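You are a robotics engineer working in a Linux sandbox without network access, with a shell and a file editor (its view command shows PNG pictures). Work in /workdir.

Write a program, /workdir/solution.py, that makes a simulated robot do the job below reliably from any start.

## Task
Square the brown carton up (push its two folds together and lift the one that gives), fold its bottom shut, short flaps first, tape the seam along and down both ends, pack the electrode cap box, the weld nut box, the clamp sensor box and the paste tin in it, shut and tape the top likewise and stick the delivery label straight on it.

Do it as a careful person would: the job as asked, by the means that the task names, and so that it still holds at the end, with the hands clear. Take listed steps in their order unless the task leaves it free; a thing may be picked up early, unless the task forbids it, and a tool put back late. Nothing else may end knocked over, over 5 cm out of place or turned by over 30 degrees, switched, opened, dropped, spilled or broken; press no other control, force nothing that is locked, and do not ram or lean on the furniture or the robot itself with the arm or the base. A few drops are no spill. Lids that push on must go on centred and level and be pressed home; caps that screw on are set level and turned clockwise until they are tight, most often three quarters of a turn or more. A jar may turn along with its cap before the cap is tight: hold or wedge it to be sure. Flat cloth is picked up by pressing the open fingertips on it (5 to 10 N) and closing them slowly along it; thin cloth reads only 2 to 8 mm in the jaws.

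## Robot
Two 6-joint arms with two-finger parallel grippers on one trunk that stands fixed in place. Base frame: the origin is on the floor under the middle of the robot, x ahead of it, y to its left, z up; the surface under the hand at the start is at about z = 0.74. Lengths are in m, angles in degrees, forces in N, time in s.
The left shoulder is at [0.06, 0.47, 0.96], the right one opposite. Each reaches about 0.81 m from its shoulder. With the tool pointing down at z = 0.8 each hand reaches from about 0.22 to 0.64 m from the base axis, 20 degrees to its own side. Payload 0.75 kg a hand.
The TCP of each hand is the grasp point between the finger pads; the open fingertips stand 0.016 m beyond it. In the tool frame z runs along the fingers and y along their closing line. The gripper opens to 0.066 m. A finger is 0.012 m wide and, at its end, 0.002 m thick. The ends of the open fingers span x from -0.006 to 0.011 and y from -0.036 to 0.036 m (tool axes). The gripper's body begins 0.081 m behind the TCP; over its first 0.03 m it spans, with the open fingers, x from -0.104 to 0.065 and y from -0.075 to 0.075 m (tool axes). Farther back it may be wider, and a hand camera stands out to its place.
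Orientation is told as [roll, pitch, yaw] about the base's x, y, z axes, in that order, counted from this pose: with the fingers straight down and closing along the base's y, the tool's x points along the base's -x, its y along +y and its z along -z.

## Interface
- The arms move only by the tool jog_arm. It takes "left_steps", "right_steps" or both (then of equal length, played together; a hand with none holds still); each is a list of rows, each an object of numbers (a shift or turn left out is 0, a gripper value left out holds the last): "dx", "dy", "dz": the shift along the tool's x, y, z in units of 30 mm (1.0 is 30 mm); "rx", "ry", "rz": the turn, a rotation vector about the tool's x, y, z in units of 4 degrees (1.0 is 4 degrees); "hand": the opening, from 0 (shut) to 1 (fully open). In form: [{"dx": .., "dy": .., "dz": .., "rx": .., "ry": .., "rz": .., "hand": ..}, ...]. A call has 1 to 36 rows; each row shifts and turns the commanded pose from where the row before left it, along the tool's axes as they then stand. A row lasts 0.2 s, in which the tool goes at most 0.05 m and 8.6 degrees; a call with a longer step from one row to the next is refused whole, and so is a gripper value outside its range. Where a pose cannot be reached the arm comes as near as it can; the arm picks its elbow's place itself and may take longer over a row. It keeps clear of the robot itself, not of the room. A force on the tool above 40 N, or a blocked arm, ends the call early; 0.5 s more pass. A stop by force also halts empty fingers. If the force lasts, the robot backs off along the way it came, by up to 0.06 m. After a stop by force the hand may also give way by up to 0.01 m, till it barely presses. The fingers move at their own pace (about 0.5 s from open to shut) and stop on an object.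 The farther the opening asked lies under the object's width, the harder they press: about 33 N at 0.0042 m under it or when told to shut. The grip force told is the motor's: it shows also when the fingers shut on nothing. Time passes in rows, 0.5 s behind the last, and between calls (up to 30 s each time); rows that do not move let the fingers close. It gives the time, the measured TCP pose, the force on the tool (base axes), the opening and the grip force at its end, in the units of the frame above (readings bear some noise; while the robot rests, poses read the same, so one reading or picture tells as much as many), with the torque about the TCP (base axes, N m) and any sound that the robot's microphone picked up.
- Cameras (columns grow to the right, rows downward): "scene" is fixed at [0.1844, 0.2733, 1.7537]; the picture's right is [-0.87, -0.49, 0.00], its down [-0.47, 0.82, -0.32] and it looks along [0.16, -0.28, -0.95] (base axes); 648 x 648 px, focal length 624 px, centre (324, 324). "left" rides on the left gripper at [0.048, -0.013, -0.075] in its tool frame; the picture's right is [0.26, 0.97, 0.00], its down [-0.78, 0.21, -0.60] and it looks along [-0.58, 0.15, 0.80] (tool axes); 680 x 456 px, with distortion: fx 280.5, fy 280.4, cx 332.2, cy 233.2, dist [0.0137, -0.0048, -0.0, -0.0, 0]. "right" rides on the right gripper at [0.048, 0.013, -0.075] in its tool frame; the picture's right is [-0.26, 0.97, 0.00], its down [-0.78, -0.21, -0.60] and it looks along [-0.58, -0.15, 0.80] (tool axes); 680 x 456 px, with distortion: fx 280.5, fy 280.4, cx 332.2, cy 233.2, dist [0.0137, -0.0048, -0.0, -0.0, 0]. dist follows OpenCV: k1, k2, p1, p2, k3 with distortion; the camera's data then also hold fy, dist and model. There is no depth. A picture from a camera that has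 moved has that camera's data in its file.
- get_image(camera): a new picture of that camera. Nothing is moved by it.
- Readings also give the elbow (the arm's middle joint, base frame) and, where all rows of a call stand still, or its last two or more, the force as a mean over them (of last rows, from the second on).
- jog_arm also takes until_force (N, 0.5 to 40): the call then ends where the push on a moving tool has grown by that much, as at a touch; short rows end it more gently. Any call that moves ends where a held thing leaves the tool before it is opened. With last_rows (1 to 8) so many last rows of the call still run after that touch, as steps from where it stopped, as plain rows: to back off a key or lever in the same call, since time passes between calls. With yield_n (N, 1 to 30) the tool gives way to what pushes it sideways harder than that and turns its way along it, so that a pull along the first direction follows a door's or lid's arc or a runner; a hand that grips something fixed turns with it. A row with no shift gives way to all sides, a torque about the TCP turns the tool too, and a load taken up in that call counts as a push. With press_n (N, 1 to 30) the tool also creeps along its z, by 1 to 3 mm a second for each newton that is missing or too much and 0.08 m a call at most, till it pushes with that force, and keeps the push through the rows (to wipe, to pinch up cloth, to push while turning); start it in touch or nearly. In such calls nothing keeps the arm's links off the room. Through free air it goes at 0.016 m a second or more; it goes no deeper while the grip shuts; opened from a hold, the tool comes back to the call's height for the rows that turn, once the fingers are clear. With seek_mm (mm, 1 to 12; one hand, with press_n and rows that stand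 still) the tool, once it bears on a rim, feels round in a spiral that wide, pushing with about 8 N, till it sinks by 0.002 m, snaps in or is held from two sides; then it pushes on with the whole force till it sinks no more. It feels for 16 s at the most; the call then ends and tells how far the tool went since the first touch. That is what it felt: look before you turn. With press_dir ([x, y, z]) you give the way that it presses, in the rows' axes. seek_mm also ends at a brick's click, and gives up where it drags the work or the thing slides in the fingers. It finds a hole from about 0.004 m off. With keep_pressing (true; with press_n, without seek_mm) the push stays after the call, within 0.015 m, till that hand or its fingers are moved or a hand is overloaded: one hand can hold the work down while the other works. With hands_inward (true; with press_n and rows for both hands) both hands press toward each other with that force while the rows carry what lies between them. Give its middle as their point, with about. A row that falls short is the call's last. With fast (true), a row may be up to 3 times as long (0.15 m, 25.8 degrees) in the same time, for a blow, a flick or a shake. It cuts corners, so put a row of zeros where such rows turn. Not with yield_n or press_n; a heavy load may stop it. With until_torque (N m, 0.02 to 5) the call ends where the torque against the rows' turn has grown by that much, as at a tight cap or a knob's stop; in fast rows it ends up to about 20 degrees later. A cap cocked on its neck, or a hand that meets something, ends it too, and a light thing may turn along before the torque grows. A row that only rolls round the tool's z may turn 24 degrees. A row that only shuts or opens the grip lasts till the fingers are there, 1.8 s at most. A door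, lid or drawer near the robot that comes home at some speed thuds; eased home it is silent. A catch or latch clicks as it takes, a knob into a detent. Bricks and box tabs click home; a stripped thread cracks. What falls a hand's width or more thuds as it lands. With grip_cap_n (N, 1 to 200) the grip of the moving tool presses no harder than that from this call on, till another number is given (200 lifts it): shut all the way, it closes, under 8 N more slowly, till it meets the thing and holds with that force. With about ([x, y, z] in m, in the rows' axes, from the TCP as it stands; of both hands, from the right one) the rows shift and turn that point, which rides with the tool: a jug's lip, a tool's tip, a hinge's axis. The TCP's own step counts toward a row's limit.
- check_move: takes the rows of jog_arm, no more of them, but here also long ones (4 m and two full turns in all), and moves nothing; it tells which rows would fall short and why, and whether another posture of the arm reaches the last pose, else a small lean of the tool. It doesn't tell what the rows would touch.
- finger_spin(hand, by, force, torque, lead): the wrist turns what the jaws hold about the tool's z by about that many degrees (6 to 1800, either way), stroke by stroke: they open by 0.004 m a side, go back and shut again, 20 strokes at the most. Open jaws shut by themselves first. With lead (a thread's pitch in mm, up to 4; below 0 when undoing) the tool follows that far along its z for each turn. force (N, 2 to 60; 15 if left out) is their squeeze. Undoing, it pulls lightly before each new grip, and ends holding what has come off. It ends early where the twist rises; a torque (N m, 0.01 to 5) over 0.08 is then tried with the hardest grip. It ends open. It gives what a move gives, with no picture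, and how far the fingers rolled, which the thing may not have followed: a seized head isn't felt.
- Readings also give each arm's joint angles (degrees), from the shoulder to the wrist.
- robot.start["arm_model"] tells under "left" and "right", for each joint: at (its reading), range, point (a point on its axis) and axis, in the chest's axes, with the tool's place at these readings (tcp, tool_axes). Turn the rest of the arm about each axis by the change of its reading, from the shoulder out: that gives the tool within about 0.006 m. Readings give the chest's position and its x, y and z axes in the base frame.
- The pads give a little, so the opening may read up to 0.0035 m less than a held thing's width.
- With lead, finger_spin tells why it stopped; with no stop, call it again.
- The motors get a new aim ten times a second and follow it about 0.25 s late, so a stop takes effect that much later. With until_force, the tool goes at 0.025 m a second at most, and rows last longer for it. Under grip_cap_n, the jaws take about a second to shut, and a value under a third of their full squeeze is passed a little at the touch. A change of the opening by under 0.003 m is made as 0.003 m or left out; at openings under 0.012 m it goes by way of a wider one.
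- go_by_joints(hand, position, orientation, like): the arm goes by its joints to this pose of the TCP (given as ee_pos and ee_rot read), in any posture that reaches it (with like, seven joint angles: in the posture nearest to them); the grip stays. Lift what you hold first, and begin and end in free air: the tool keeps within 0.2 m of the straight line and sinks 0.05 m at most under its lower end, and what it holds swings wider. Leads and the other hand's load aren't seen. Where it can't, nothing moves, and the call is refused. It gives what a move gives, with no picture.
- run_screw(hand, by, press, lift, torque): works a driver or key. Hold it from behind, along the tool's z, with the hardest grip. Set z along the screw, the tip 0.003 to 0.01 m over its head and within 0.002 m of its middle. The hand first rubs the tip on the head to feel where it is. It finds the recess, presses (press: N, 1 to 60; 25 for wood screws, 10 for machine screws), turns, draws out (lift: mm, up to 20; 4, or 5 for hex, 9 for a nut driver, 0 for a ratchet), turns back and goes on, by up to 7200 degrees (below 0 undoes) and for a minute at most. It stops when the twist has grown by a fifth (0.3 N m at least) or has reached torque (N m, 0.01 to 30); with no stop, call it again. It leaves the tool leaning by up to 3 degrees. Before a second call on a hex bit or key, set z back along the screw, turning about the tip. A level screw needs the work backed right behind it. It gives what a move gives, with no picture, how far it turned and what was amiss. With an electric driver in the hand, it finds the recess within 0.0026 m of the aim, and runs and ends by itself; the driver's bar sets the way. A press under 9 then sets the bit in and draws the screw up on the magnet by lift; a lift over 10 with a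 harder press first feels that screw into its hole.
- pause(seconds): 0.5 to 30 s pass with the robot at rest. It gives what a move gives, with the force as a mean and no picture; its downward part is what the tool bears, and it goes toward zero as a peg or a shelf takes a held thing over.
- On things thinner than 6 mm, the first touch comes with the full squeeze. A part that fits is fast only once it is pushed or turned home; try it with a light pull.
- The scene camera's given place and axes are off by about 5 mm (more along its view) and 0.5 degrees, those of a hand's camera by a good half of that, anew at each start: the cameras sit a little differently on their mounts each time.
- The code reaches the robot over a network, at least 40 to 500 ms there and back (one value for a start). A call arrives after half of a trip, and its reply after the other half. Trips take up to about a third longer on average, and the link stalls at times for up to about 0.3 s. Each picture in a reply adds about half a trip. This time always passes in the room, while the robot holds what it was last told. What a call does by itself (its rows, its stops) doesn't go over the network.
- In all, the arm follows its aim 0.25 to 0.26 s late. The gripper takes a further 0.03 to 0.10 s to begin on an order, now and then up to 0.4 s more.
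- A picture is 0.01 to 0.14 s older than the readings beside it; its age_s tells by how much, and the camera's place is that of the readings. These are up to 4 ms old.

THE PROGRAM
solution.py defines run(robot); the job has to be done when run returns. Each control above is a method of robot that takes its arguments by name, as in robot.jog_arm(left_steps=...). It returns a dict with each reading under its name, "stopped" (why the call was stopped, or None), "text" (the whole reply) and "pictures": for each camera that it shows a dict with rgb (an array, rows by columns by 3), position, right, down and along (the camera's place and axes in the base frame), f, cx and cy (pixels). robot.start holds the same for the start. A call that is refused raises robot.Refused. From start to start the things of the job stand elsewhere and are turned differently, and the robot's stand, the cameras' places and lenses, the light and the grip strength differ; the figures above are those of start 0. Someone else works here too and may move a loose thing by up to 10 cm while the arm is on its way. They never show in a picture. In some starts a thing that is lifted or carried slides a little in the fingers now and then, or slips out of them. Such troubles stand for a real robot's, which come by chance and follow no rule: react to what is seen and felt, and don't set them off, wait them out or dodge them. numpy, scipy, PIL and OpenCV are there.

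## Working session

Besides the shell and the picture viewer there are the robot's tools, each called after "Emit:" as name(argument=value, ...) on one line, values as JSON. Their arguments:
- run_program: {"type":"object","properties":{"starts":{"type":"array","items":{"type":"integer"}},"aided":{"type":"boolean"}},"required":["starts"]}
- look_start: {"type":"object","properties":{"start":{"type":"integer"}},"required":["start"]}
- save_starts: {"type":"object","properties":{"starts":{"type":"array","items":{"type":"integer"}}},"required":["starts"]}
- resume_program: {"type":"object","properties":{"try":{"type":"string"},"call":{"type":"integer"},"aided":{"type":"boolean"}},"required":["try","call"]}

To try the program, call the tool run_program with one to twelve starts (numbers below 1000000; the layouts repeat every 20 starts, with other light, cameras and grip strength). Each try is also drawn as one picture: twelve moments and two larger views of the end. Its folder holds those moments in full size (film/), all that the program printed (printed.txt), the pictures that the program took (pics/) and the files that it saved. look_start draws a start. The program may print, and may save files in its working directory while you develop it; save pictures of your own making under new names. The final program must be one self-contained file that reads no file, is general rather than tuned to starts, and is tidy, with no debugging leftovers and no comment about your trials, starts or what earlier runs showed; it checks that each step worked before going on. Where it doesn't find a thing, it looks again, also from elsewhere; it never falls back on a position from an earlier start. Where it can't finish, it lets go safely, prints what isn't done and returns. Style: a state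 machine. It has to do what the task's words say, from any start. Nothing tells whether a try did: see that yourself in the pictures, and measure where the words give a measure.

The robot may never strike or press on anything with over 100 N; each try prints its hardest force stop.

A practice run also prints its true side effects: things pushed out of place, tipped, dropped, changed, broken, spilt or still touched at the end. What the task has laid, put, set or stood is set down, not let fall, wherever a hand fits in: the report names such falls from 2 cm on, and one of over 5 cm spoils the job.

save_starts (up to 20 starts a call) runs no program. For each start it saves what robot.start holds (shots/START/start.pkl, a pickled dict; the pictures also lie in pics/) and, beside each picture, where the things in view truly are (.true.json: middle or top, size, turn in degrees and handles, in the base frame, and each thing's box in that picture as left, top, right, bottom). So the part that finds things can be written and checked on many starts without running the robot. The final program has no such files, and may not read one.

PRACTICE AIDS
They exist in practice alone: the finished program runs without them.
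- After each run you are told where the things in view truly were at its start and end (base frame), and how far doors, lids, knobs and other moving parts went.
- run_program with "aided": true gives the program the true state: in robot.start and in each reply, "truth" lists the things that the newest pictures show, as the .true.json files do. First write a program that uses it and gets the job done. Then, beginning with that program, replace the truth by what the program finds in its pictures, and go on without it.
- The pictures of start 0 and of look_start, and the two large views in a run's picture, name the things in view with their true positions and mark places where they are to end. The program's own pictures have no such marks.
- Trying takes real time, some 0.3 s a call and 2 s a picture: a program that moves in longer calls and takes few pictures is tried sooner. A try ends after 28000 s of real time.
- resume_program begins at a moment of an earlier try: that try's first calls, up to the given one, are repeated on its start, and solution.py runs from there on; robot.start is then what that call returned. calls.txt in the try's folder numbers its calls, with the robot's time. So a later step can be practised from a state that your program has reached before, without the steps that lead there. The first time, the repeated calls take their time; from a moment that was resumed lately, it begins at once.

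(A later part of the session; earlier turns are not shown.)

Emit:
run_program(starts=[61,62,63,65,66,68,70,71,73,75,76,78], aided=true)

```text
start 61: the program ran to its end; ended at 1241 s after 523 calls; force stops 0; side effects: none; picture: runs/129_start61/film.png
truly, at the start (base frame, m): brown carton middle [0.394, -0.162, 0.742], turned -103.0 degrees; electrode cap box middle [0.349, 0.219, 0.754], turned 108.0 degrees; brown carton inside top [0.351, -0.151, 0.828], turned -103.0 degrees; weld nut box middle [0.273, 0.075, 0.759], turned -127.0 degrees; clamp sensor box middle [0.444, 0.103, 0.757], turned 52.0 degrees; paste tin middle [0.52, 0.202, 0.758], turned 0.0 degrees; delivery label middle [0.577, 0.028, 0.815], turned -56.0 degrees; brown carton left wall middle [0.402, -0.127, 0.749], turned to 2.0 degrees (shut 90.0, open 0.0); brown carton left bottom flap middle [0.315, -0.107, 0.749], turned to 0.0 degrees (shut 90.0, open 0.0); brown carton front bottom flap middle [0.303, -0.14, 0.742], turned to 0.0 degrees (shut 90.0, open 0.0); brown carton left top flap middle [0.49, -0.148, 0.749], turned to 0.0 degrees (shut 90.0, open 0.0); brown carton front top flap middle [0.485, -0.183, 0.742], turned to 0.0 degrees (shut 90.0, open 0.0); brown carton back wall middle [0.354, -0.327, 0.752], turned to 178.0 degrees (shut 90.0, open 0.0); brown carton back bottom flap middle [0.263, -0.305, 0.752], turned to 0.0 degrees (shut 90.0, open 0.0); brown carton back top flap middle [0.446, -0.349, 0.752], turned to 0.0 degrees (shut 90.0, open 0.0); leaflet middle [0.653, -0.287, 0.873], turned -100.0 degrees
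truly, at the end (base frame, m): brown carton middle [0.459, -0.182, 0.792], turned -80.0 degrees; delivery label middle [0.323, -0.167, 0.845], turned -169.0 degrees; red tape gun middle [0.465, -0.61, 0.769], turned -4.0 degrees
truly, parts that move: brown carton left wall turns from 90 (shut) to 0 (open) degrees: 2 at the start, 2 to 133.1 on the way, 87.8 at the end; brown carton left bottom flap turns from 90 (shut) to 0 (open) degrees: 0 at the start, 0 to 94.9 on the way, 89.7 at the end; brown carton front bottom flap turns from 90 (shut) to 0 (open) degrees: 0 at the start, 0 to 90.3 on the way, 90 at the end; brown carton left top flap turns from 90 (shut) to 0 (open) degrees: 0 at the start, 0 to 94.9 on the way, 89.7 at the end; brown carton front top flap turns from 90 (shut) to 0 (open) degrees: 0 at the start, -2.4 to 90.3 on the way, 90 at the end; brown carton back wall turns from 90 (shut) to 0 (open) degrees: 178 at the start, 46.9 to 178 on the way, 92.2 at the end; brown carton back bottom flap turns from 90 (shut) to 0 (open) degrees: 0 at the start, 0 to 90.3 on the way, 90 at the end; brown carton back top flap turns from 90 (shut) to 0 (open) degrees: 0 at the start, -1.5 to 90.3 on the way, 90 at the end

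start 62: the program ran to its end; ended at 1357 s after 509 calls; force stops 0; side effects: none; picture: runs/129_start62/film.png
truly, at the start (base frame, m): brown carton middle [0.331, -0.177, 0.742], turned -93.0 degrees; electrode cap box middle [0.298, 0.134, 0.754], turned -10.0 degrees; brown carton inside top [0.287, -0.175, 0.828], turned -93.0 degrees; weld nut box middle [0.321, -0.009, 0.759], turned 0.0 degrees; clamp sensor box middle [0.426, 0.026, 0.757], turned -85.0 degrees; paste tin middle [0.398, 0.235, 0.758], turned -150.0 degrees; delivery label middle [0.599, 0.028, 0.815], turned -77.0 degrees; brown carton left wall middle [0.333, -0.142, 0.749], turned to 2.0 degrees (shut 90.0, open 0.0); brown carton left bottom flap middle [0.244, -0.137, 0.749], turned to 0.0 degrees (shut 90.0, open 0.0); brown carton front bottom flap middle [0.238, -0.172, 0.742], turned to 0.0 degrees (shut 90.0, open 0.0); brown carton left top flap middle [0.423, -0.147, 0.749], turned to 0.0 degrees (shut 90.0, open 0.0); brown carton front top flap middle [0.425, -0.183, 0.742], turned to 0.0 degrees (shut 90.0, open 0.0); brown carton back wall middle [0.322, -0.347, 0.752], turned to 178.0 degrees (shut 90.0, open 0.0); brown carton back bottom flap middle [0.228, -0.342, 0.752], turned to 0.0 degrees (shut 90.0, open 0.0); label feeder middle [0.624, 0.034, 0.777], turned -77.0 degrees; brown carton back top flap middle [0.416, -0.352, 0.752], turned to 0.0 degrees (shut 90.0, open 0.0)
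truly, at the end (base frame, m): brown carton middle [0.471, -0.176, 0.792], turned -76.0 degrees; delivery label middle [0.344, -0.191, 0.845], turned -166.0 degrees
truly, parts that move: brown carton left wall turns from 90 (shut) to 0 (open) degrees: 2 at the start, 2 to 135 on the way, 87.8 at the end; brown carton left bottom flap turns from 90 (shut) to 0 (open) degrees: 0 at the start, 0 to 95.1 on the way, 89.7 at the end; brown carton front bottom flap turns from 90 (shut) to 0 (open) degrees: 0 at the start, 0 to 90.3 on the way, 90 at the end; brown carton left top flap turns from 90 (shut) to 0 (open) degrees: 0 at the start, 0 to 94.5 on the way, 89.9 at the end; brown carton front top flap turns from 90 (shut) to 0 (open) degrees: 0 at the start, -1.7 to 90.3 on the way, 90 at the end; brown carton back wall turns from 90 (shut) to 0 (open) degrees: 178 at the start, 45 to 178 on the way, 92.2 at the end; brown carton back bottom flap turns from 90 (shut) to 0 (open) degrees: 0 at the start, -0.5 to 90.3 on the way, 90 at the end; brown carton back top flap turns from 90 (shut) to 0 (open) degrees: 0 at the start, -1.5 to 90.3 on the way, 90.2 at the end

start 63: the program ran to its end; ended at 1378 s after 533 calls; force stops 0; side effects: none; picture: runs/129_start63/film.png
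truly, at the start (base frame, m): electrode cap box middle [0.341, 0.07, 0.754], turned -29.0 degrees; brown carton inside top [0.454, -0.139, 0.828], turned -102.0 degrees; weld nut box middle [0.461, 0.052, 0.759], turned 93.0 degrees; clamp sensor box middle [0.491, 0.183, 0.757], turned -98.0 degrees; paste tin middle [0.407, 0.206, 0.758], turned 131.0 degrees; delivery label middle [0.65, 0.079, 0.815], turned -78.0 degrees; brown carton back bottom flap middle [0.37, -0.295, 0.752], turned to 0.0 degrees (shut 90.0, open 0.0); brown carton front bottom flap middle [0.406, -0.129, 0.742], turned to 0.0 degrees (shut 90.0, open 0.0); brown carton back wall middle [0.462, -0.315, 0.752], turned to 178.0 degrees (shut 90.0, open 0.0); brown carton left bottom flap middle [0.418, -0.095, 0.749], turned to 0.0 degrees (shut 90.0, open 0.0); brown carton left wall middle [0.506, -0.115, 0.749], turned to 2.0 degrees (shut 90.0, open 0.0); brown carton back top flap middle [0.554, -0.335, 0.752], turned to 0.0 degrees (shut 90.0, open 0.0); brown carton front top flap middle [0.59, -0.169, 0.742], turned to 0.0 degrees (shut 90.0, open 0.0); brown carton left top flap middle [0.593, -0.134, 0.749], turned to 0.0 degrees (shut 90.0, open 0.0); leaflet middle [0.788, -0.245, 0.873], turned -102.0 degrees; red tape gun middle [0.453, -0.571, 0.769], turned 5.0 degrees
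truly, at the end (base frame, m): brown carton middle [0.462, -0.161, 0.792], turned -76.0 degrees; delivery label middle [0.338, -0.191, 0.845], turned -166.0 degrees
truly, parts that move: brown carton back bottom flap turns from 90 (shut) to 0 (open) degrees: 0 at the start, 0 to 90.3 on the way, 90 at the end; brown carton front bottom flap turns from 90 (shut) to 0 (open) degrees: 0 at the start, 0 to 90.3 on the way, 90 at the end; brown carton back wall turns from 90 (shut) to 0 (open) degrees: 178 at the start, 46.8 to 178 on the way, 91.8 at the end; brown carton left bottom flap turns from 90 (shut) to 0 (open) degrees: 0 at the start, 0 to 96.4 on the way, 89.7 at the end; brown carton left wall turns from 90 (shut) to 0 (open) degrees: 2 at the start, 2 to 133.2 on the way, 88.2 at the end; brown carton back top flap turns from 90 (shut) to 0 (open) degrees: 0 at the start, -1.6 to 90.3 on the way, 90.1 at the end; brown carton front top flap turns from 90 (shut) to 0 (open) degrees: 0 at the start, -0.3 to 90.3 on the way, 90 at the end; brown carton left top flap turns from 90 (shut) to 0 (open) degrees: 0 at the start, 0 to 95.4 on the way, 89.8 at the end

start 65: the program ran to its end; ended at 1344 s after 510 calls; force stops 0; side effects: none; picture: runs/129_start65/film.png
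truly, at the start (base frame, m): brown carton middle [0.385, -0.215, 0.742], turned -90.0 degrees; electrode cap box middle [0.3, -0.025, 0.754], turned -2.0 degrees; brown carton inside top [0.34, -0.215, 0.828], turned -90.0 degrees; weld nut box middle [0.356, 0.17, 0.759], turned 100.0 degrees; clamp sensor box middle [0.428, 0.061, 0.757], turned -50.0 degrees; paste tin middle [0.451, 0.16, 0.758], turned 171.0 degrees; delivery label middle [0.55, 0.025, 0.815], turned -90.0 degrees; brown carton left wall middle [0.385, -0.18, 0.749], turned to 2.0 degrees (shut 90.0, open 0.0); brown carton left bottom flap middle [0.295, -0.18, 0.749], turned to 0.0 degrees (shut 90.0, open 0.0); brown carton front bottom flap middle [0.291, -0.215, 0.742], turned to 0.0 degrees (shut 90.0, open 0.0); brown carton left top flap middle [0.475, -0.18, 0.749], turned to 0.0 degrees (shut 90.0, open 0.0); brown carton front top flap middle [0.479, -0.215, 0.742], turned to 0.0 degrees (shut 90.0, open 0.0); brown carton back wall middle [0.385, -0.385, 0.752], turned to 178.0 degrees (shut 90.0, open 0.0); brown carton back bottom flap middle [0.291, -0.385, 0.752], turned to 0.0 degrees (shut 90.0, open 0.0); brown carton back top flap middle [0.479, -0.385, 0.752], turned to 0.0 degrees (shut 90.0, open 0.0); label feeder middle [0.576, 0.025, 0.777], turned -90.0 degrees
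truly, at the end (base frame, m): brown carton middle [0.469, -0.17, 0.792], turned -74.0 degrees; delivery label middle [0.345, -0.209, 0.845], turned -165.0 degrees; red tape gun middle [0.426, -0.617, 0.769], turned 9.0 degrees
truly, parts that move: brown carton left wall turns from 90 (shut) to 0 (open) degrees: 2 at the start, 2 to 133.9 on the way, 87.8 at the end; brown carton left bottom flap turns from 90 (shut) to 0 (open) degrees: 0 at the start, 0 to 94.8 on the way, 89.7 at the end; brown carton front bottom flap turns from 90 (shut) to 0 (open) degrees: 0 at the start, 0 to 90.3 on the way, 90 at the end; brown carton left top flap turns from 90 (shut) to 0 (open) degrees: 0 at the start, 0 to 94.9 on the way, 89.7 at the end; brown carton front top flap turns from 90 (shut) to 0 (open) degrees: 0 at the start, -2.7 to 90.3 on the way, 90 at the end; brown carton back wall turns from 90 (shut) to 0 (open) degrees: 178 at the start, 46.1 to 178 on the way, 92.2 at the end; brown carton back bottom flap turns from 90 (shut) to 0 (open) degrees: 0 at the start, 0 to 90.3 on the way, 90 at the end; brown carton back top flap turns from 90 (shut) to 0 (open) degrees: 0 at the start, -0.6 to 90.3 on the way, 90 at the end

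start 66: the program ran to its end; ended at 1296 s after 539 calls; force stops 0; side effects: none; picture: runs/129_start66/film.png
truly, at the start (base frame, m): brown carton middle [0.359, -0.142, 0.742], turned -101.0 degrees; electrode cap box middle [0.257, 0.066, 0.754], turned -17.0 degrees; brown carton inside top [0.316, -0.134, 0.828], turned -101.0 degrees; weld nut box middle [0.326, 0.215, 0.759], turned 121.0 degrees; clamp sensor box middle [0.407, 0.067, 0.757], turned 77.0 degrees; paste tin middle [0.394, 0.308, 0.758], turned 78.0 degrees; delivery label middle [0.512, 0.096, 0.815], turned -108.0 degrees; brown carton left wall middle [0.366, -0.108, 0.749], turned to 2.0 degrees (shut 90.0, open 0.0); brown carton left bottom flap middle [0.278, -0.09, 0.749], turned to 0.0 degrees (shut 90.0, open 0.0); brown carton front bottom flap middle [0.267, -0.124, 0.742], turned to 0.0 degrees (shut 90.0, open 0.0); brown carton left top flap middle [0.454, -0.125, 0.749], turned to 0.0 degrees (shut 90.0, open 0.0); brown carton front top flap middle [0.451, -0.16, 0.742], turned to 0.0 degrees (shut 90.0, open 0.0); brown carton back wall middle [0.327, -0.309, 0.752], turned to 178.0 degrees (shut 90.0, open 0.0); brown carton back bottom flap middle [0.235, -0.291, 0.752], turned to 0.0 degrees (shut 90.0, open 0.0); label feeder middle [0.537, 0.088, 0.777], turned -108.0 degrees; brown carton back top flap middle [0.419, -0.327, 0.752], turned to 0.0 degrees (shut 90.0, open 0.0)
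truly, at the end (base frame, m): brown carton middle [0.465, -0.174, 0.792], turned -76.0 degrees; delivery label middle [0.341, -0.207, 0.845], turned -166.0 degrees; red tape gun middle [0.381, -0.509, 0.769], turned 9.0 degrees
truly, parts that move: brown carton left wall turns from 90 (shut) to 0 (open) degrees: 2 at the start, 2 to 134.1 on the way, 87.8 at the end; brown carton left bottom flap turns from 90 (shut) to 0 (open) degrees: 0 at the start, 0 to 95.2 on the way, 89.7 at the end; brown carton front bottom flap turns from 90 (shut) to 0 (open) degrees: 0 at the start, 0 to 90.3 on the way, 90 at the end; brown carton left top flap turns from 90 (shut) to 0 (open) degrees: 0 at the start, 0 to 95 on the way, 89.8 at the end; brown carton front top flap turns from 90 (shut) to 0 (open) degrees: 0 at the start, -3.6 to 90.3 on the way, 90 at the end; brown carton back wall turns from 90 (shut) to 0 (open) degrees: 178 at the start, 45.9 to 178 on the way, 92.2 at the end; brown carton back bottom flap turns from 90 (shut) to 0 (open) degrees: 0 at the start, -0.9 to 90.3 on the way, 90 at the end; brown carton back top flap turns from 90 (shut) to 0 (open) degrees: 0 at the start, -1.2 to 90.3 on the way, 90.1 at the end

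start 68: the program ran to its end; ended at 1346 s after 502 calls; force stops 0; side effects: none; picture: runs/129_start68/film.png
truly, at the start (base frame, m): brown carton middle [0.458, -0.188, 0.742], turned -84.0 degrees; electrode cap box middle [0.464, 0.015, 0.754], turned 10.0 degrees; brown carton inside top [0.413, -0.192, 0.828], turned -84.0 degrees; weld nut box middle [0.34, 0.215, 0.759], turned -165.0 degrees; clamp sensor box middle [0.403, 0.118, 0.757], turned -150.0 degrees; paste tin middle [0.544, 0.246, 0.758], turned -75.0 degrees; delivery label middle [0.615, 0.034, 0.815], turned -69.0 degrees; brown carton left bottom flap middle [0.365, -0.162, 0.749], turned to 0.0 degrees (shut 90.0, open 0.0); brown carton front bottom flap middle [0.364, -0.197, 0.742], turned to 0.0 degrees (shut 90.0, open 0.0); brown carton left wall middle [0.454, -0.153, 0.749], turned to 2.0 degrees (shut 90.0, open 0.0); brown carton back bottom flap middle [0.381, -0.366, 0.752], turned to 0.0 degrees (shut 90.0, open 0.0); brown carton back wall middle [0.474, -0.357, 0.752], turned to 178.0 degrees (shut 90.0, open 0.0); brown carton left top flap middle [0.544, -0.144, 0.749], turned to 0.0 degrees (shut 90.0, open 0.0); brown carton front top flap middle [0.551, -0.178, 0.742], turned to 0.0 degrees (shut 90.0, open 0.0); brown carton back top flap middle [0.568, -0.348, 0.752], turned to 0.0 degrees (shut 90.0, open 0.0); label feeder middle [0.639, 0.043, 0.777], turned -69.0 degrees
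truly, at the end (base frame, m): brown carton middle [0.467, -0.141, 0.792], turned -75.0 degrees; delivery label middle [0.339, -0.16, 0.845], turned -165.0 degrees
truly, parts that move: brown carton left bottom flap turns from 90 (shut) to 0 (open) degrees: 0 at the start, 0 to 95.3 on the way, 89.7 at the end; brown carton front bottom flap turns from 90 (shut) to 0 (open) degrees: 0 at the start, 0 to 90.3 on the way, 90 at the end; brown carton left wall turns from 90 (shut) to 0 (open) degrees: 2 at the start, 2 to 133.9 on the way, 87.8 at the end; brown carton back bottom flap turns from 90 (shut) to 0 (open) degrees: 0 at the start, -1.4 to 90.3 on the way, 90 at the end; brown carton back wall turns from 90 (shut) to 0 (open) degrees: 178 at the start, 46.1 to 178 on the way, 92.2 at the end; brown carton left top flap turns from 90 (shut) to 0 (open) degrees: 0 at the start, 0 to 95.6 on the way, 89.8 at the end; brown carton front top flap turns from 90 (shut) to 0 (open) degrees: 0 at the start, -2.3 to 90.3 on the way, 90 at the end; brown carton back top flap turns from 90 (shut) to 0 (open) degrees: 0 at the start, -1.1 to 90.3 on the way, 90 at the end

start 70: the program ran to its end; ended at 1254 s after 480 calls; force stops 0; side effects: none; picture: runs/129_start70/film.png
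truly, at the start (base frame, m): brown carton middle [0.398, -0.195, 0.742], turned -102.0 degrees; electrode cap box middle [0.278, 0.036, 0.754], turned -1.0 degrees; brown carton inside top [0.355, -0.185, 0.828], turned -102.0 degrees; weld nut box middle [0.303, 0.143, 0.759], turned 94.0 degrees; clamp sensor box middle [0.411, 0.039, 0.757], turned 21.0 degrees; paste tin middle [0.428, 0.153, 0.758], turned -156.0 degrees; delivery label middle [0.55, 0.053, 0.815], turned -74.0 degrees; brown carton left wall middle [0.406, -0.16, 0.749], turned to 2.0 degrees (shut 90.0, open 0.0); brown carton left bottom flap middle [0.318, -0.141, 0.749], turned to 0.0 degrees (shut 90.0, open 0.0); brown carton front bottom flap middle [0.307, -0.174, 0.742], turned to 0.0 degrees (shut 90.0, open 0.0); brown carton back wall middle [0.362, -0.361, 0.752], turned to 178.0 degrees (shut 90.0, open 0.0); brown carton back bottom flap middle [0.27, -0.34, 0.752], turned to 0.0 degrees (shut 90.0, open 0.0); brown carton left top flap middle [0.494, -0.18, 0.749], turned to 0.0 degrees (shut 90.0, open 0.0); brown carton front top flap middle [0.49, -0.215, 0.742], turned to 0.0 degrees (shut 90.0, open 0.0); label feeder middle [0.575, 0.06, 0.777], turned -74.0 degrees; brown carton back top flap middle [0.454, -0.381, 0.752], turned to 0.0 degrees (shut 90.0, open 0.0)
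truly, at the end (base frame, m): brown carton middle [0.459, -0.177, 0.792], turned -79.0 degrees; delivery label middle [0.333, -0.204, 0.845], turned -169.0 degrees
truly, parts that move: brown carton left wall turns from 90 (shut) to 0 (open) degrees: 2 at the start, 2 to 135 on the way, 88 at the end; brown carton left bottom flap turns from 90 (shut) to 0 (open) degrees: 0 at the start, 0 to 95.2 on the way, 89.7 at the end; brown carton front bottom flap turns from 90 (shut) to 0 (open) degrees: 0 at the start, 0 to 90.3 on the way, 90 at the end; brown carton back wall turns from 90 (shut) to 0 (open) degrees: 178 at the start, 45 to 178 on the way, 92 at the end; brown carton back bottom flap turns from 90 (shut) to 0 (open) degrees: 0 at the start, 0 to 90.3 on the way, 90 at the end; brown carton left top flap turns from 90 (shut) to 0 (open) degrees: 0 at the start, 0 to 95 on the way, 89.9 at the end; brown carton front top flap turns from 90 (shut) to 0 (open) degrees: 0 at the start, -2 to 90.3 on the way, 90 at the end; brown carton back top flap turns from 90 (shut) to 0 (open) degrees: 0 at the start, -0.4 to 90.3 on the way, 90.2 at the end

start 71: the program ran to its end; ended at 1221 s after 516 calls; force stops 0; side effects: none; picture: runs/129_start71/film.png
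truly, at the start (base frame, m): brown carton middle [0.351, -0.153, 0.742], turned -99.0 degrees; brown carton inside top [0.307, -0.146, 0.828], turned -99.0 degrees; clamp sensor box middle [0.391, 0.113, 0.757], turned 60.0 degrees; paste tin middle [0.281, 0.288, 0.758], turned -52.0 degrees; delivery label middle [0.539, 0.081, 0.815], turned -82.0 degrees; brown carton left wall middle [0.357, -0.119, 0.749], turned to 2.0 degrees (shut 90.0, open 0.0); brown carton left bottom flap middle [0.268, -0.104, 0.749], turned to 0.0 degrees (shut 90.0, open 0.0); brown carton front bottom flap middle [0.259, -0.138, 0.742], turned to 0.0 degrees (shut 90.0, open 0.0); brown carton left top flap middle [0.446, -0.133, 0.749], turned to 0.0 degrees (shut 90.0, open 0.0); brown carton front top flap middle [0.444, -0.169, 0.742], turned to 0.0 degrees (shut 90.0, open 0.0); label feeder middle [0.565, 0.084, 0.777], turned -82.0 degrees; brown carton back wall middle [0.323, -0.321, 0.752], turned to 178.0 degrees (shut 90.0, open 0.0); brown carton back bottom flap middle [0.231, -0.305, 0.752], turned to 0.0 degrees (shut 90.0, open 0.0); leaflet middle [0.606, -0.225, 0.873], turned -89.0 degrees; brown carton back top flap middle [0.416, -0.336, 0.752], turned to 0.0 degrees (shut 90.0, open 0.0); brown carton right wall middle [0.318, -0.356, 0.745], turned to 2.0 degrees (shut 90.0, open 0.0)
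truly, at the end (base frame, m): brown carton middle [0.454, -0.182, 0.792], turned -79.0 degrees; delivery label middle [0.329, -0.211, 0.845], turned -169.0 degrees; red tape gun middle [0.438, -0.552, 0.769], turned 3.0 degrees
truly, parts that move: brown carton left wall turns from 90 (shut) to 0 (open) degrees: 2 at the start, 2 to 133.2 on the way, 87.7 at the end; brown carton left bottom flap turns from 90 (shut) to 0 (open) degrees: 0 at the start, 0 to 95.1 on the way, 89.7 at the end; brown carton front bottom flap turns from 90 (shut) to 0 (open) degrees: 0 at the start, 0 to 90.3 on the way, 90 at the end; brown carton left top flap turns from 90 (shut) to 0 (open) degrees: 0 at the start, 0 to 95.1 on the way, 89.8 at the end; brown carton front top flap turns from 90 (shut) to 0 (open) degrees: 0 at the start, -1.9 to 90.3 on the way, 90 at the end; brown carton back wall turns from 90 (shut) to 0 (open) degrees: 178 at the start, 46.8 to 178 on the way, 92.3 at the end; brown carton back bottom flap turns from 90 (shut) to 0 (open) degrees: 0 at the start, 0 to 90.3 on the way, 90 at the end; brown carton back top flap turns from 90 (shut) to 0 (open) degrees: 0 at the start, -0.4 to 90.3 on the way, 90 at the end

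start 73: the program ran to its end; ended at 1395 s after 557 calls; force stops 0; side effects: none; picture: runs/129_start73/film.png
truly, at the start (base frame, m): brown carton middle [0.313, -0.124, 0.742], turned -74.0 degrees; electrode cap box middle [0.307, 0.05, 0.754], turned 8.0 degrees; brown carton inside top [0.27, -0.136, 0.828], turned -74.0 degrees; weld nut box middle [0.282, 0.168, 0.759], turned 39.0 degrees; clamp sensor box middle [0.43, 0.094, 0.757], turned -162.0 degrees; paste tin middle [0.392, 0.299, 0.758], turned 145.0 degrees; delivery label middle [0.56, 0.185, 0.815], turned -104.0 degrees; brown carton left wall middle [0.303, -0.09, 0.749], turned to 2.0 degrees (shut 90.0, open 0.0); brown carton left top flap middle [0.39, -0.065, 0.749], turned to 0.0 degrees (shut 90.0, open 0.0); brown carton front top flap middle [0.403, -0.098, 0.742], turned to 0.0 degrees (shut 90.0, open 0.0); brown carton left bottom flap middle [0.217, -0.115, 0.749], turned to 0.0 degrees (shut 90.0, open 0.0); brown carton front bottom flap middle [0.223, -0.15, 0.742], turned to 0.0 degrees (shut 90.0, open 0.0); brown carton back wall middle [0.36, -0.287, 0.752], turned to 178.0 degrees (shut 90.0, open 0.0); brown carton back top flap middle [0.45, -0.261, 0.752], turned to 0.0 degrees (shut 90.0, open 0.0); brown carton back bottom flap middle [0.269, -0.313, 0.752], turned to 0.0 degrees (shut 90.0, open 0.0); label feeder middle [0.585, 0.179, 0.777], turned -104.0 degrees
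truly, at the end (base frame, m): brown carton middle [0.466, -0.161, 0.792], turned -74.0 degrees; delivery label middle [0.343, -0.196, 0.845], turned -164.0 degrees; red tape gun middle [0.392, -0.536, 0.769], turned 16.0 degrees
truly, parts that move: brown carton left wall turns from 90 (shut) to 0 (open) degrees: 2 at the start, 2 to 132.7 on the way, 89.3 at the end; brown carton left top flap turns from 90 (shut) to 0 (open) degrees: 0 at the start, 0 to 95.1 on the way, 89.8 at the end; brown carton front top flap turns from 90 (shut) to 0 (open) degrees: 0 at the start, -1.5 to 90.3 on the way, 90 at the end; brown carton left bottom flap turns from 90 (shut) to 0 (open) degrees: 0 at the start, 0 to 96.3 on the way, 89.7 at the end; brown carton front bottom flap turns from 90 (shut) to 0 (open) degrees: 0 at the start, 0 to 90.3 on the way, 90 at the end; brown carton back wall turns from 90 (shut) to 0 (open) degrees: 178 at the start, 47.3 to 178 on the way, 90.7 at the end; brown carton back top flap turns from 90 (shut) to 0 (open) degrees: 0 at the start, -1.9 to 90.3 on the way, 90.1 at the end; brown carton back bottom flap turns from 90 (shut) to 0 (open) degrees: 0 at the start, -1.4 to 90.3 on the way, 90 at the end

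start 75: the program ran to its end; ended at 1411 s after 534 calls; force stops 0; side effects: none; picture: runs/129_start75/film.png
truly, at the start (base frame, m): brown carton middle [0.371, -0.162, 0.742], turned -96.0 degrees; electrode cap box middle [0.422, 0.102, 0.754], turned -42.0 degrees; brown carton inside top [0.326, -0.157, 0.828], turned -96.0 degrees; weld nut box middle [0.329, 0.211, 0.759], turned -128.0 degrees; clamp sensor box middle [0.452, 0.009, 0.757], turned -174.0 degrees; paste tin middle [0.446, 0.243, 0.758], turned 74.0 degrees; delivery label middle [0.574, 0.06, 0.815], turned -109.0 degrees; brown carton left wall middle [0.374, -0.127, 0.749], turned to 2.0 degrees (shut 90.0, open 0.0); brown carton left top flap middle [0.464, -0.135, 0.749], turned to 0.0 degrees (shut 90.0, open 0.0); brown carton front top flap middle [0.464, -0.171, 0.742], turned to 0.0 degrees (shut 90.0, open 0.0); brown carton left bottom flap middle [0.285, -0.118, 0.749], turned to 0.0 degrees (shut 90.0, open 0.0); brown carton front bottom flap middle [0.277, -0.153, 0.742], turned to 0.0 degrees (shut 90.0, open 0.0); brown carton back wall middle [0.354, -0.331, 0.752], turned to 178.0 degrees (shut 90.0, open 0.0); brown carton back top flap middle [0.448, -0.34, 0.752], turned to 0.0 degrees (shut 90.0, open 0.0); brown carton back bottom flap middle [0.261, -0.322, 0.752], turned to 0.0 degrees (shut 90.0, open 0.0); label feeder middle [0.599, 0.052, 0.777], turned -109.0 degrees
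truly, at the end (base frame, m): brown carton middle [0.474, -0.159, 0.792], turned -76.0 degrees; delivery label middle [0.35, -0.193, 0.845], turned -166.0 degrees; red tape gun middle [0.423, -0.612, 0.769], turned 3.0 degrees
truly, parts that move: brown carton left wall turns from 90 (shut) to 0 (open) degrees: 2 at the start, 2 to 133.6 on the way, 87.8 at the end; brown carton left top flap turns from 90 (shut) to 0 (open) degrees: 0 at the start, 0 to 95.5 on the way, 89.8 at the end; brown carton front top flap turns from 90 (shut) to 0 (open) degrees: 0 at the start, -1.8 to 90.3 on the way, 90 at the end; brown carton left bottom flap turns from 90 (shut) to 0 (open) degrees: 0 at the start, 0 to 94.9 on the way, 89.7 at the end; brown carton front bottom flap turns from 90 (shut) to 0 (open) degrees: 0 at the start, 0 to 90.3 on the way, 90 at the end; brown carton back wall turns from 90 (shut) to 0 (open) degrees: 178 at the start, 46.4 to 178 on the way, 92.2 at the end; brown carton back top flap turns from 90 (shut) to 0 (open) degrees: 0 at the start, -0.8 to 90.3 on the way, 90 at the end; brown carton back bottom flap turns from 90 (shut) to 0 (open) degrees: 0 at the start, 0 to 90.3 on the way, 90 at the end

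start 76: the program ran to its end; ended at 1406 s after 591 calls; force stops 0; side effects: none; picture: runs/129_start76/film.png
truly, at the start (base frame, m): brown carton middle [0.435, -0.115, 0.742], turned -90.0 degrees; electrode cap box middle [0.378, 0.264, 0.754], turned -141.0 degrees; brown carton inside top [0.39, -0.115, 0.828], turned -90.0 degrees; weld nut box middle [0.355, 0.16, 0.759], turned 4.0 degrees; clamp sensor box middle [0.478, 0.042, 0.757], turned 0.0 degrees; paste tin middle [0.506, 0.219, 0.758], turned -153.0 degrees; delivery label middle [0.6, 0.125, 0.815], turned -90.0 degrees; brown carton front bottom flap middle [0.341, -0.115, 0.742], turned to 0.0 degrees (shut 90.0, open 0.0); brown carton left bottom flap middle [0.345, -0.08, 0.749], turned to 0.0 degrees (shut 90.0, open 0.0); brown carton left wall middle [0.435, -0.08, 0.749], turned to 2.0 degrees (shut 90.0, open 0.0); brown carton back bottom flap middle [0.341, -0.285, 0.752], turned to 0.0 degrees (shut 90.0, open 0.0); brown carton back wall middle [0.435, -0.285, 0.752], turned to 178.0 degrees (shut 90.0, open 0.0); brown carton front top flap middle [0.529, -0.115, 0.742], turned to 0.0 degrees (shut 90.0, open 0.0); brown carton left top flap middle [0.525, -0.08, 0.749], turned to 0.0 degrees (shut 90.0, open 0.0); brown carton back top flap middle [0.529, -0.285, 0.752], turned to 0.0 degrees (shut 90.0, open 0.0); label feeder middle [0.626, 0.125, 0.777], turned -90.0 degrees
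truly, at the end (base frame, m): brown carton middle [0.47, -0.182, 0.792], turned -77.0 degrees; delivery label middle [0.345, -0.216, 0.845], turned -167.0 degrees
truly, parts that move: brown carton front bottom flap turns from 90 (shut) to 0 (open) degrees: 0 at the start, 0 to 90.3 on the way, 90 at the end; brown carton left bottom flap turns from 90 (shut) to 0 (open) degrees: 0 at the start, 0 to 95.1 on the way, 89.7 at the end; brown carton left wall turns from 90 (shut) to 0 (open) degrees: 2 at the start, 2 to 135 on the way, 87.8 at the end; brown carton back bottom flap turns from 90 (shut) to 0 (open) degrees: 0 at the start, 0 to 90.3 on the way, 90 at the end; brown carton back wall turns from 90 (shut) to 0 (open) degrees: 178 at the start, 45 to 178 on the way, 92.2 at the end; brown carton front top flap turns from 90 (shut) to 0 (open) degrees: 0 at the start, -2.5 to 90.3 on the way, 90 at the end; brown carton left top flap turns from 90 (shut) to 0 (open) degrees: 0 at the start, 0 to 95.4 on the way, 89.8 at the end; brown carton back top flap turns from 90 (shut) to 0 (open) degrees: 0 at the start, -1.4 to 90.3 on the way, 90.1 at the end

start 78: the program ran to its end; ended at 591 s after 260 calls; force stops 1, the hardest at 40 N; side effects: none; picture: runs/129_start78/film.png
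truly, at the start (base frame, m): brown carton middle [0.352, -0.162, 0.742], turned -76.0 degrees; electrode cap box middle [0.294, 0.062, 0.754], turned 75.0 degrees; brown carton inside top [0.308, -0.173, 0.828], turned -76.0 degrees; weld nut box middle [0.509, 0.236, 0.759], turned 89.0 degrees; clamp sensor box middle [0.399, 0.203, 0.757], turned -66.0 degrees; paste tin middle [0.295, 0.308, 0.758], turned 145.0 degrees; delivery label middle [0.513, 0.118, 0.815], turned -96.0 degrees; label feeder middle [0.539, 0.115, 0.777], turned -96.0 degrees; brown carton left wall middle [0.343, -0.128, 0.749], turned to 2.0 degrees (shut 90.0, open 0.0); brown carton left bottom flap middle [0.256, -0.151, 0.749], turned to 0.0 degrees (shut 90.0, open 0.0); brown carton front bottom flap middle [0.261, -0.186, 0.742], turned to 0.0 degrees (shut 90.0, open 0.0); brown carton left top flap middle [0.43, -0.106, 0.749], turned to 0.0 degrees (shut 90.0, open 0.0); brown carton front top flap middle [0.442, -0.139, 0.742], turned to 0.0 degrees (shut 90.0, open 0.0); brown carton back wall middle [0.394, -0.327, 0.752], turned to 178.0 degrees (shut 90.0, open 0.0); brown carton back bottom flap middle [0.303, -0.35, 0.752], turned to 0.0 degrees (shut 90.0, open 0.0); brown carton back top flap middle [0.485, -0.303, 0.752], turned to 0.0 degrees (shut 90.0, open 0.0)
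truly, at the end (base frame, m): brown carton middle [0.336, 0.004, 0.915], turned -74.0 degrees; electrode cap box middle [0.281, 0.203, 0.754], turned 0.0 degrees; weld nut box middle [0.509, 0.236, 0.759], turned 89.0 degrees; clamp sensor box middle [0.399, 0.203, 0.757], turned -65.0 degrees; paste tin middle [0.295, 0.308, 0.758], turned 145.0 degrees; delivery label middle [0.513, 0.118, 0.815], turned -96.0 degrees; red tape gun middle [0.427, -0.512, 0.769], turned 7.0 degrees
truly, parts that move: brown carton left wall turns from 90 (shut) to 0 (open) degrees: 2 at the start, 2 to 132.3 on the way, 89.9 at the end; brown carton left bottom flap turns from 90 (shut) to 0 (open) degrees: 0 at the start, 0 to 94.9 on the way, 86 at the end; brown carton front bottom flap turns from 90 (shut) to 0 (open) degrees: 0 at the start, 0 to 76.6 on the way, 36.4 at the end; brown carton left top flap turns from 90 (shut) to 0 (open) degrees: 0 at the start, 0 to 1.3 on the way, 1.3 at the end; brown carton front top flap turns from 90 (shut) to 0 (open) degrees: 0 at the start, 0 to 1.5 on the way, 1.4 at the end; brown carton back wall turns from 90 (shut) to 0 (open) degrees: 178 at the start, 47.7 to 178 on the way, 90.1 at the end; brown carton back bottom flap turns from 90 (shut) to 0 (open) degrees: 0 at the start, 0 to 73.8 on the way, 36.7 at the end; brown carton back top flap turns from 90 (shut) to 0 (open) degrees: 0 at the start, 0 to 2.4 on the way, 1.2 at the end
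```

```bash
cd /workdir; for d in runs/129*; do echo $d; grep -E "^[a-z_]+: |not done|^done|Traceback|label slant" $d/log.txt | cut -c1-140 | uniq -c; done
```

```text
runs/129_start61
      1 pack: the right hand has missed the weld nut box
      1    label slant 0.26110204874665044
      1 done
runs/129_start62
      1    label slant -0.3148893879325385
      1 done
runs/129_start63
      1 square: the fold does not give
      1    label slant -0.3470484005485588
      1 done
runs/129_start65
      1    label slant -0.16297092833008264
      1 done
runs/129_start66
      1    label slant -0.2748115546476555
      1 done
runs/129_start68
      1    label slant 0.1564235219037471
      1 done
runs/129_start70
      1 square: the fold does not give
      1    label slant -0.07101765291233164
      1 done
runs/129_start71
      1 pack: stopped in row 6 (left hand): the held thing left the tool; the commanded pose is now the measured one
      1    label slant 0.057302477221938375
      1 done
runs/129_start73
      1 clear: the left hand has missed the electrode cap box
      1    label slant 0.004923820628377484
      1 done
runs/129_start75
      1    label slant 0.13634876523512673
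      1 done
runs/129_start76
      1 square: the fold does not give
      1 pack: the right hand has missed the clamp sensor box
      1 seat_gun: the tape gun is not to be seen in the hand
      1    label slant -0.47462359756167416
      1 done
runs/129_start78
      1 fold_long: stopped in row 16 (left hand): the force on the tool passed its limit at 40 N (the readings are from after the stop); the command
      6 fold_short: the carton is not to be seen
      1 not done: shut and tape the bottom, pack the electrode cap box, pack the weld nut box, pack the clamp sensor box, pack the paste tin, shut a
```

```bash
cd /workdir; cut -c1-190 runs/129_start78/log.txt | grep -v "item ok" | head -150
```

```text
#0 t0 cpu0 pic0 == survey
   #34 t87 flat_carton ok (371,-245,14.5) sp2 [0,0,0,0] | (373,-244,14.4) z747 sp2.0
   #34 t87 gun ok (339,-537,7.3) on its side [[[0.336, -0.541, 0.769]], 7.0, 0]
   #34 t87 label ok (512,120,-6.0) | [513,118,815] -96.0
#34 t87 cpu14 pic15 == clear
   #37 t111 gun ok (340,-536,6.8) on its side [[[0.336, -0.541, 0.769]], 7.0, 0]
   #37 enter r 0.4 (P[50,0,5][0,0,180],0)
   #40 t115 gun ok (340,-537,7.0) on its side [[[0.336, -0.541, 0.769]], 7.0, 0]
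   #43 enter r 1.0 (P[50,0,5][0,0,180],0)
   #47 enter l 1.0 P[0,0,10][0,0,0]
   #53 enter l 1.0 P[280,200,754][180,0,180]
#63 t167 cpu19 pic21 == clear
#63 t167 cpu20 pic21 == square
   #63 enter l 0.7 (P[350,-193,740][180,0,-168],0,-0.01,40) r 1.0 (P[350,-193,740][180,0,-168],30,-0.03)
   #68 t177 flat_carton ok (370,-244,14.3) sp2 [0,0,0,0] | (373,-244,14.4) z747 sp2.0
   slack 2.5
   #83 t212 carton ok (372,-235,12.8) sp12 [0,0,0,0] | (372,-236,12.0) z763 sp13.2
#83 t212 cpu21 pic27 == square
   #83 enter l 0.8 (P[353,-190,740][180,0,-168],0,-0.01,40) r 1.0 (P[353,-190,740][180,0,-168],0,-0.01)
   #88 t219 carton ok (371,-235,12.3) sp13 [0,0,0,0] | (372,-236,12.0) z763 sp13.2
   slack 0.5
#100 t272 cpu21 pic30 == stand
   #105 t280 carton ok (352,-184,10.5) sp89 [0,0,0,0] | (356,-183,10.2) z828 sp88.0
   #105 enter l 0.9 (70,0) r 0.7 (90,0)
   #112 t293 carton ok (357,-180,10.7) sp88 [0,0,0,0] | (356,-183,10.2) z828 sp88.0
#114 t308 cpu23 pic36 == fold_short
   #121 t317 carton ok (372,-191,14.3) sp90 [-2,2,2,1] | (372,-193,14.5) z876 sp88.6
   #121 enter l 1.0 5 r 1.0 0
   #126 t327 carton ok (373,-194,14.7) sp87 [-2,4,4,0] | (372,-193,14.5) z876 sp88.6
   STOP #128 t339 stopped in row 7 (left hand): the held thing left the tool; the commanded pose is now the measured one F [1,-1,0] [-2,0,1]
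   NOTE #128 t339 stopped in row 7 (left hand): the held thing left the tool; the commanded pose is now the measured one
   #134 t347 carton ok (365,-189,16.1) sp89 [79,87,3,93] | (364,-192,16.0) z878 sp87.7 b[77,88,0,94] t[1,0,2,0]
#134 t347 cpu25 pic44 == fold_long
   #134 enter r 1.0 20
   #137 t351 carton ok (364,-188,15.9) sp88 [80,86,3,92] | (364,-192,16.0) z877 sp87.7 b[77,88,0,94] t[1,0,2,0]
   STOP #141 t363 stopped in row 16 (left hand): the force on the tool passed its limit at 40 N (the readings are from after the stop); the commanded pose is now the measured one F [-4,8,1] 
   FAILED #141 stopped in row 16 (left hand): the force on the tool passed its limit at 40 N (the readings are from after the stop); the commanded pose is now the measured one ['fold_long', 
fold_long: stopped in row 16 (left hand): the force on the tool passed its limit at 40 N (the readings are from after the stop); the commanded pose is now the measured one
#141 t363 cpu25 pic46 == recover
#146 t374 cpu25 pic46 == fold_short
   #153 t381 carton NO (364,-188,15.9) sp88 [43,89,74,89] | (348,-36,35.5) z931 sp88.4 b[44,88,40,88] t[2,0,2,1]
   #158 t388 carton NO (364,-188,15.9) sp88 [43,89,74,89] | (388,-70,16.4) z937 sp89.9 b[36,86,37,86]
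   #163 t398 carton NO (364,-188,15.9) sp88 [43,89,74,89] | (336,4,16.2) z828 sp89.9 b[36,86,37,86]
   FAILED #163 the carton is not to be seen ['fold_short', 'look_at_carton', 'look_round']
fold_short: the carton is not to be seen
#163 t398 cpu26 pic55 == recover
#163 t398 cpu26 pic55 == fold_short
   #168 t404 carton NO (364,-188,15.9) sp88 [43,89,74,89] | (336,4,16.2) z828 sp89.9 b[36,86,37,86]
   #173 t415 carton NO (364,-188,15.9) sp88 [43,89,74,89] | (336,4,16.2) z828 sp89.9 b[36,86,37,86]
   #178 t426 carton NO (364,-188,15.9) sp88 [43,89,74,89] | (336,4,16.2) z828 sp89.9 b[36,86,37,86]
   FAILED #178 the carton is not to be seen ['fold_short', 'look_at_carton', 'look_round']
fold_short: the carton is not to be seen
#178 t426 cpu28 pic64 == recover
#178 t426 cpu28 pic64 == fold_short
   #183 t432 carton NO (364,-188,15.9) sp88 [43,89,74,89] | (336,4,16.2) z828 sp89.9 b[36,86,37,86]
   #188 t443 carton NO (364,-188,15.9) sp88 [43,89,74,89] | (336,4,16.2) z828 sp89.9 b[36,86,37,86]
   #193 t453 carton NO (364,-188,15.9) sp88 [43,89,74,89] | (336,4,16.2) z828 sp89.9 b[36,86,37,86]
   FAILED #193 the carton is not to be seen ['fold_short', 'look_at_carton', 'look_round']
fold_short: the carton is not to be seen
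#193 t453 cpu29 pic73 == recover
#193 t453 cpu29 pic73 == fold_short
   #198 t459 carton NO (364,-188,15.9) sp88 [43,89,74,89] | (336,4,16.2) z828 sp89.9 b[36,86,37,86]
   #203 t470 carton NO (364,-188,15.9) sp88 [43,89,74,89] | (336,4,16.2) z828 sp89.9 b[36,86,37,86]
   #208 t480 carton NO (364,-188,15.9) sp88 [43,89,74,89] | (336,4,16.2) z828 sp89.9 b[36,86,37,86]
   FAILED #208 the carton is not to be seen ['fold_short', 'look_at_carton', 'look_round']
fold_short: the carton is not to be seen
#208 t480 cpu31 pic82 == recover
#208 t480 cpu31 pic82 == fold_short
   #213 t487 carton NO (364,-188,15.9) sp88 [43,89,74,89] | (336,4,16.2) z828 sp89.9 b[36,86,37,86]
   #218 t497 carton NO (364,-188,15.9) sp88 [43,89,74,89] | (336,4,16.2) z828 sp89.9 b[36,86,37,86]
   #223 t507 carton NO (364,-188,15.9) sp88 [43,89,74,89] | (336,4,16.2) z828 sp89.9 b[36,86,37,86]
   FAILED #223 the carton is not to be seen ['fold_short', 'look_at_carton', 'look_round']
fold_short: the carton is not to be seen
#223 t507 cpu32 pic91 == recover
#223 t507 cpu32 pic91 == fold_short
   #228 t514 carton NO (364,-188,15.9) sp88 [43,89,74,89] | (336,4,16.2) z828 sp89.9 b[36,86,37,86]
   #233 t524 carton NO (364,-188,15.9) sp88 [43,89,74,89] | (336,4,16.2) z828 sp89.9 b[36,86,37,86]
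   #238 t534 carton NO (364,-188,15.9) sp88 [43,89,74,89] | (336,4,16.2) z828 sp89.9 b[36,86,37,86]
   FAILED #238 the carton is not to be seen ['fold_short', 'look_at_carton', 'look_round']
fold_short: the carton is not to be seen
#238 t534 cpu33 pic100 == give_up
#238 t534 cpu33 pic100 == recover
#238 t534 cpu33 pic100 == tidy
   #241 t540 gun ok (338,-665,-1.2) on its side [[[0.334, -0.67, 0.769]], 0.0, 0]
   #244 t542 gun ok (339,-665,-1.2) on its side [[[0.334, -0.67, 0.769]], 0.0, 0]
   #244 enter r 1.0 (P[50,0,5][0,0,180],0)
   #248 t552 gun ok (339,-666,-0.1) on its side [[[0.334, -0.67, 0.769]], 0.0, 0]
   #251 enter r 0.5 (P[50,0,5][0,0,180],0)
   #258 t577 gun ok (340,-535,6.8) on its side [[[0.337, -0.54, 0.769]], 7.0, 0]
#258 t577 cpu34 pic108 == free_hands
#258 t577 cpu34 pic108 == withdraw
not done: shut and tape the bottom, pack the electrode cap box, pack the weld nut box, pack the clamp sensor box, pack the paste tin, shut and tape the top, stick the label on straight
end #260 t591 cpu34
```

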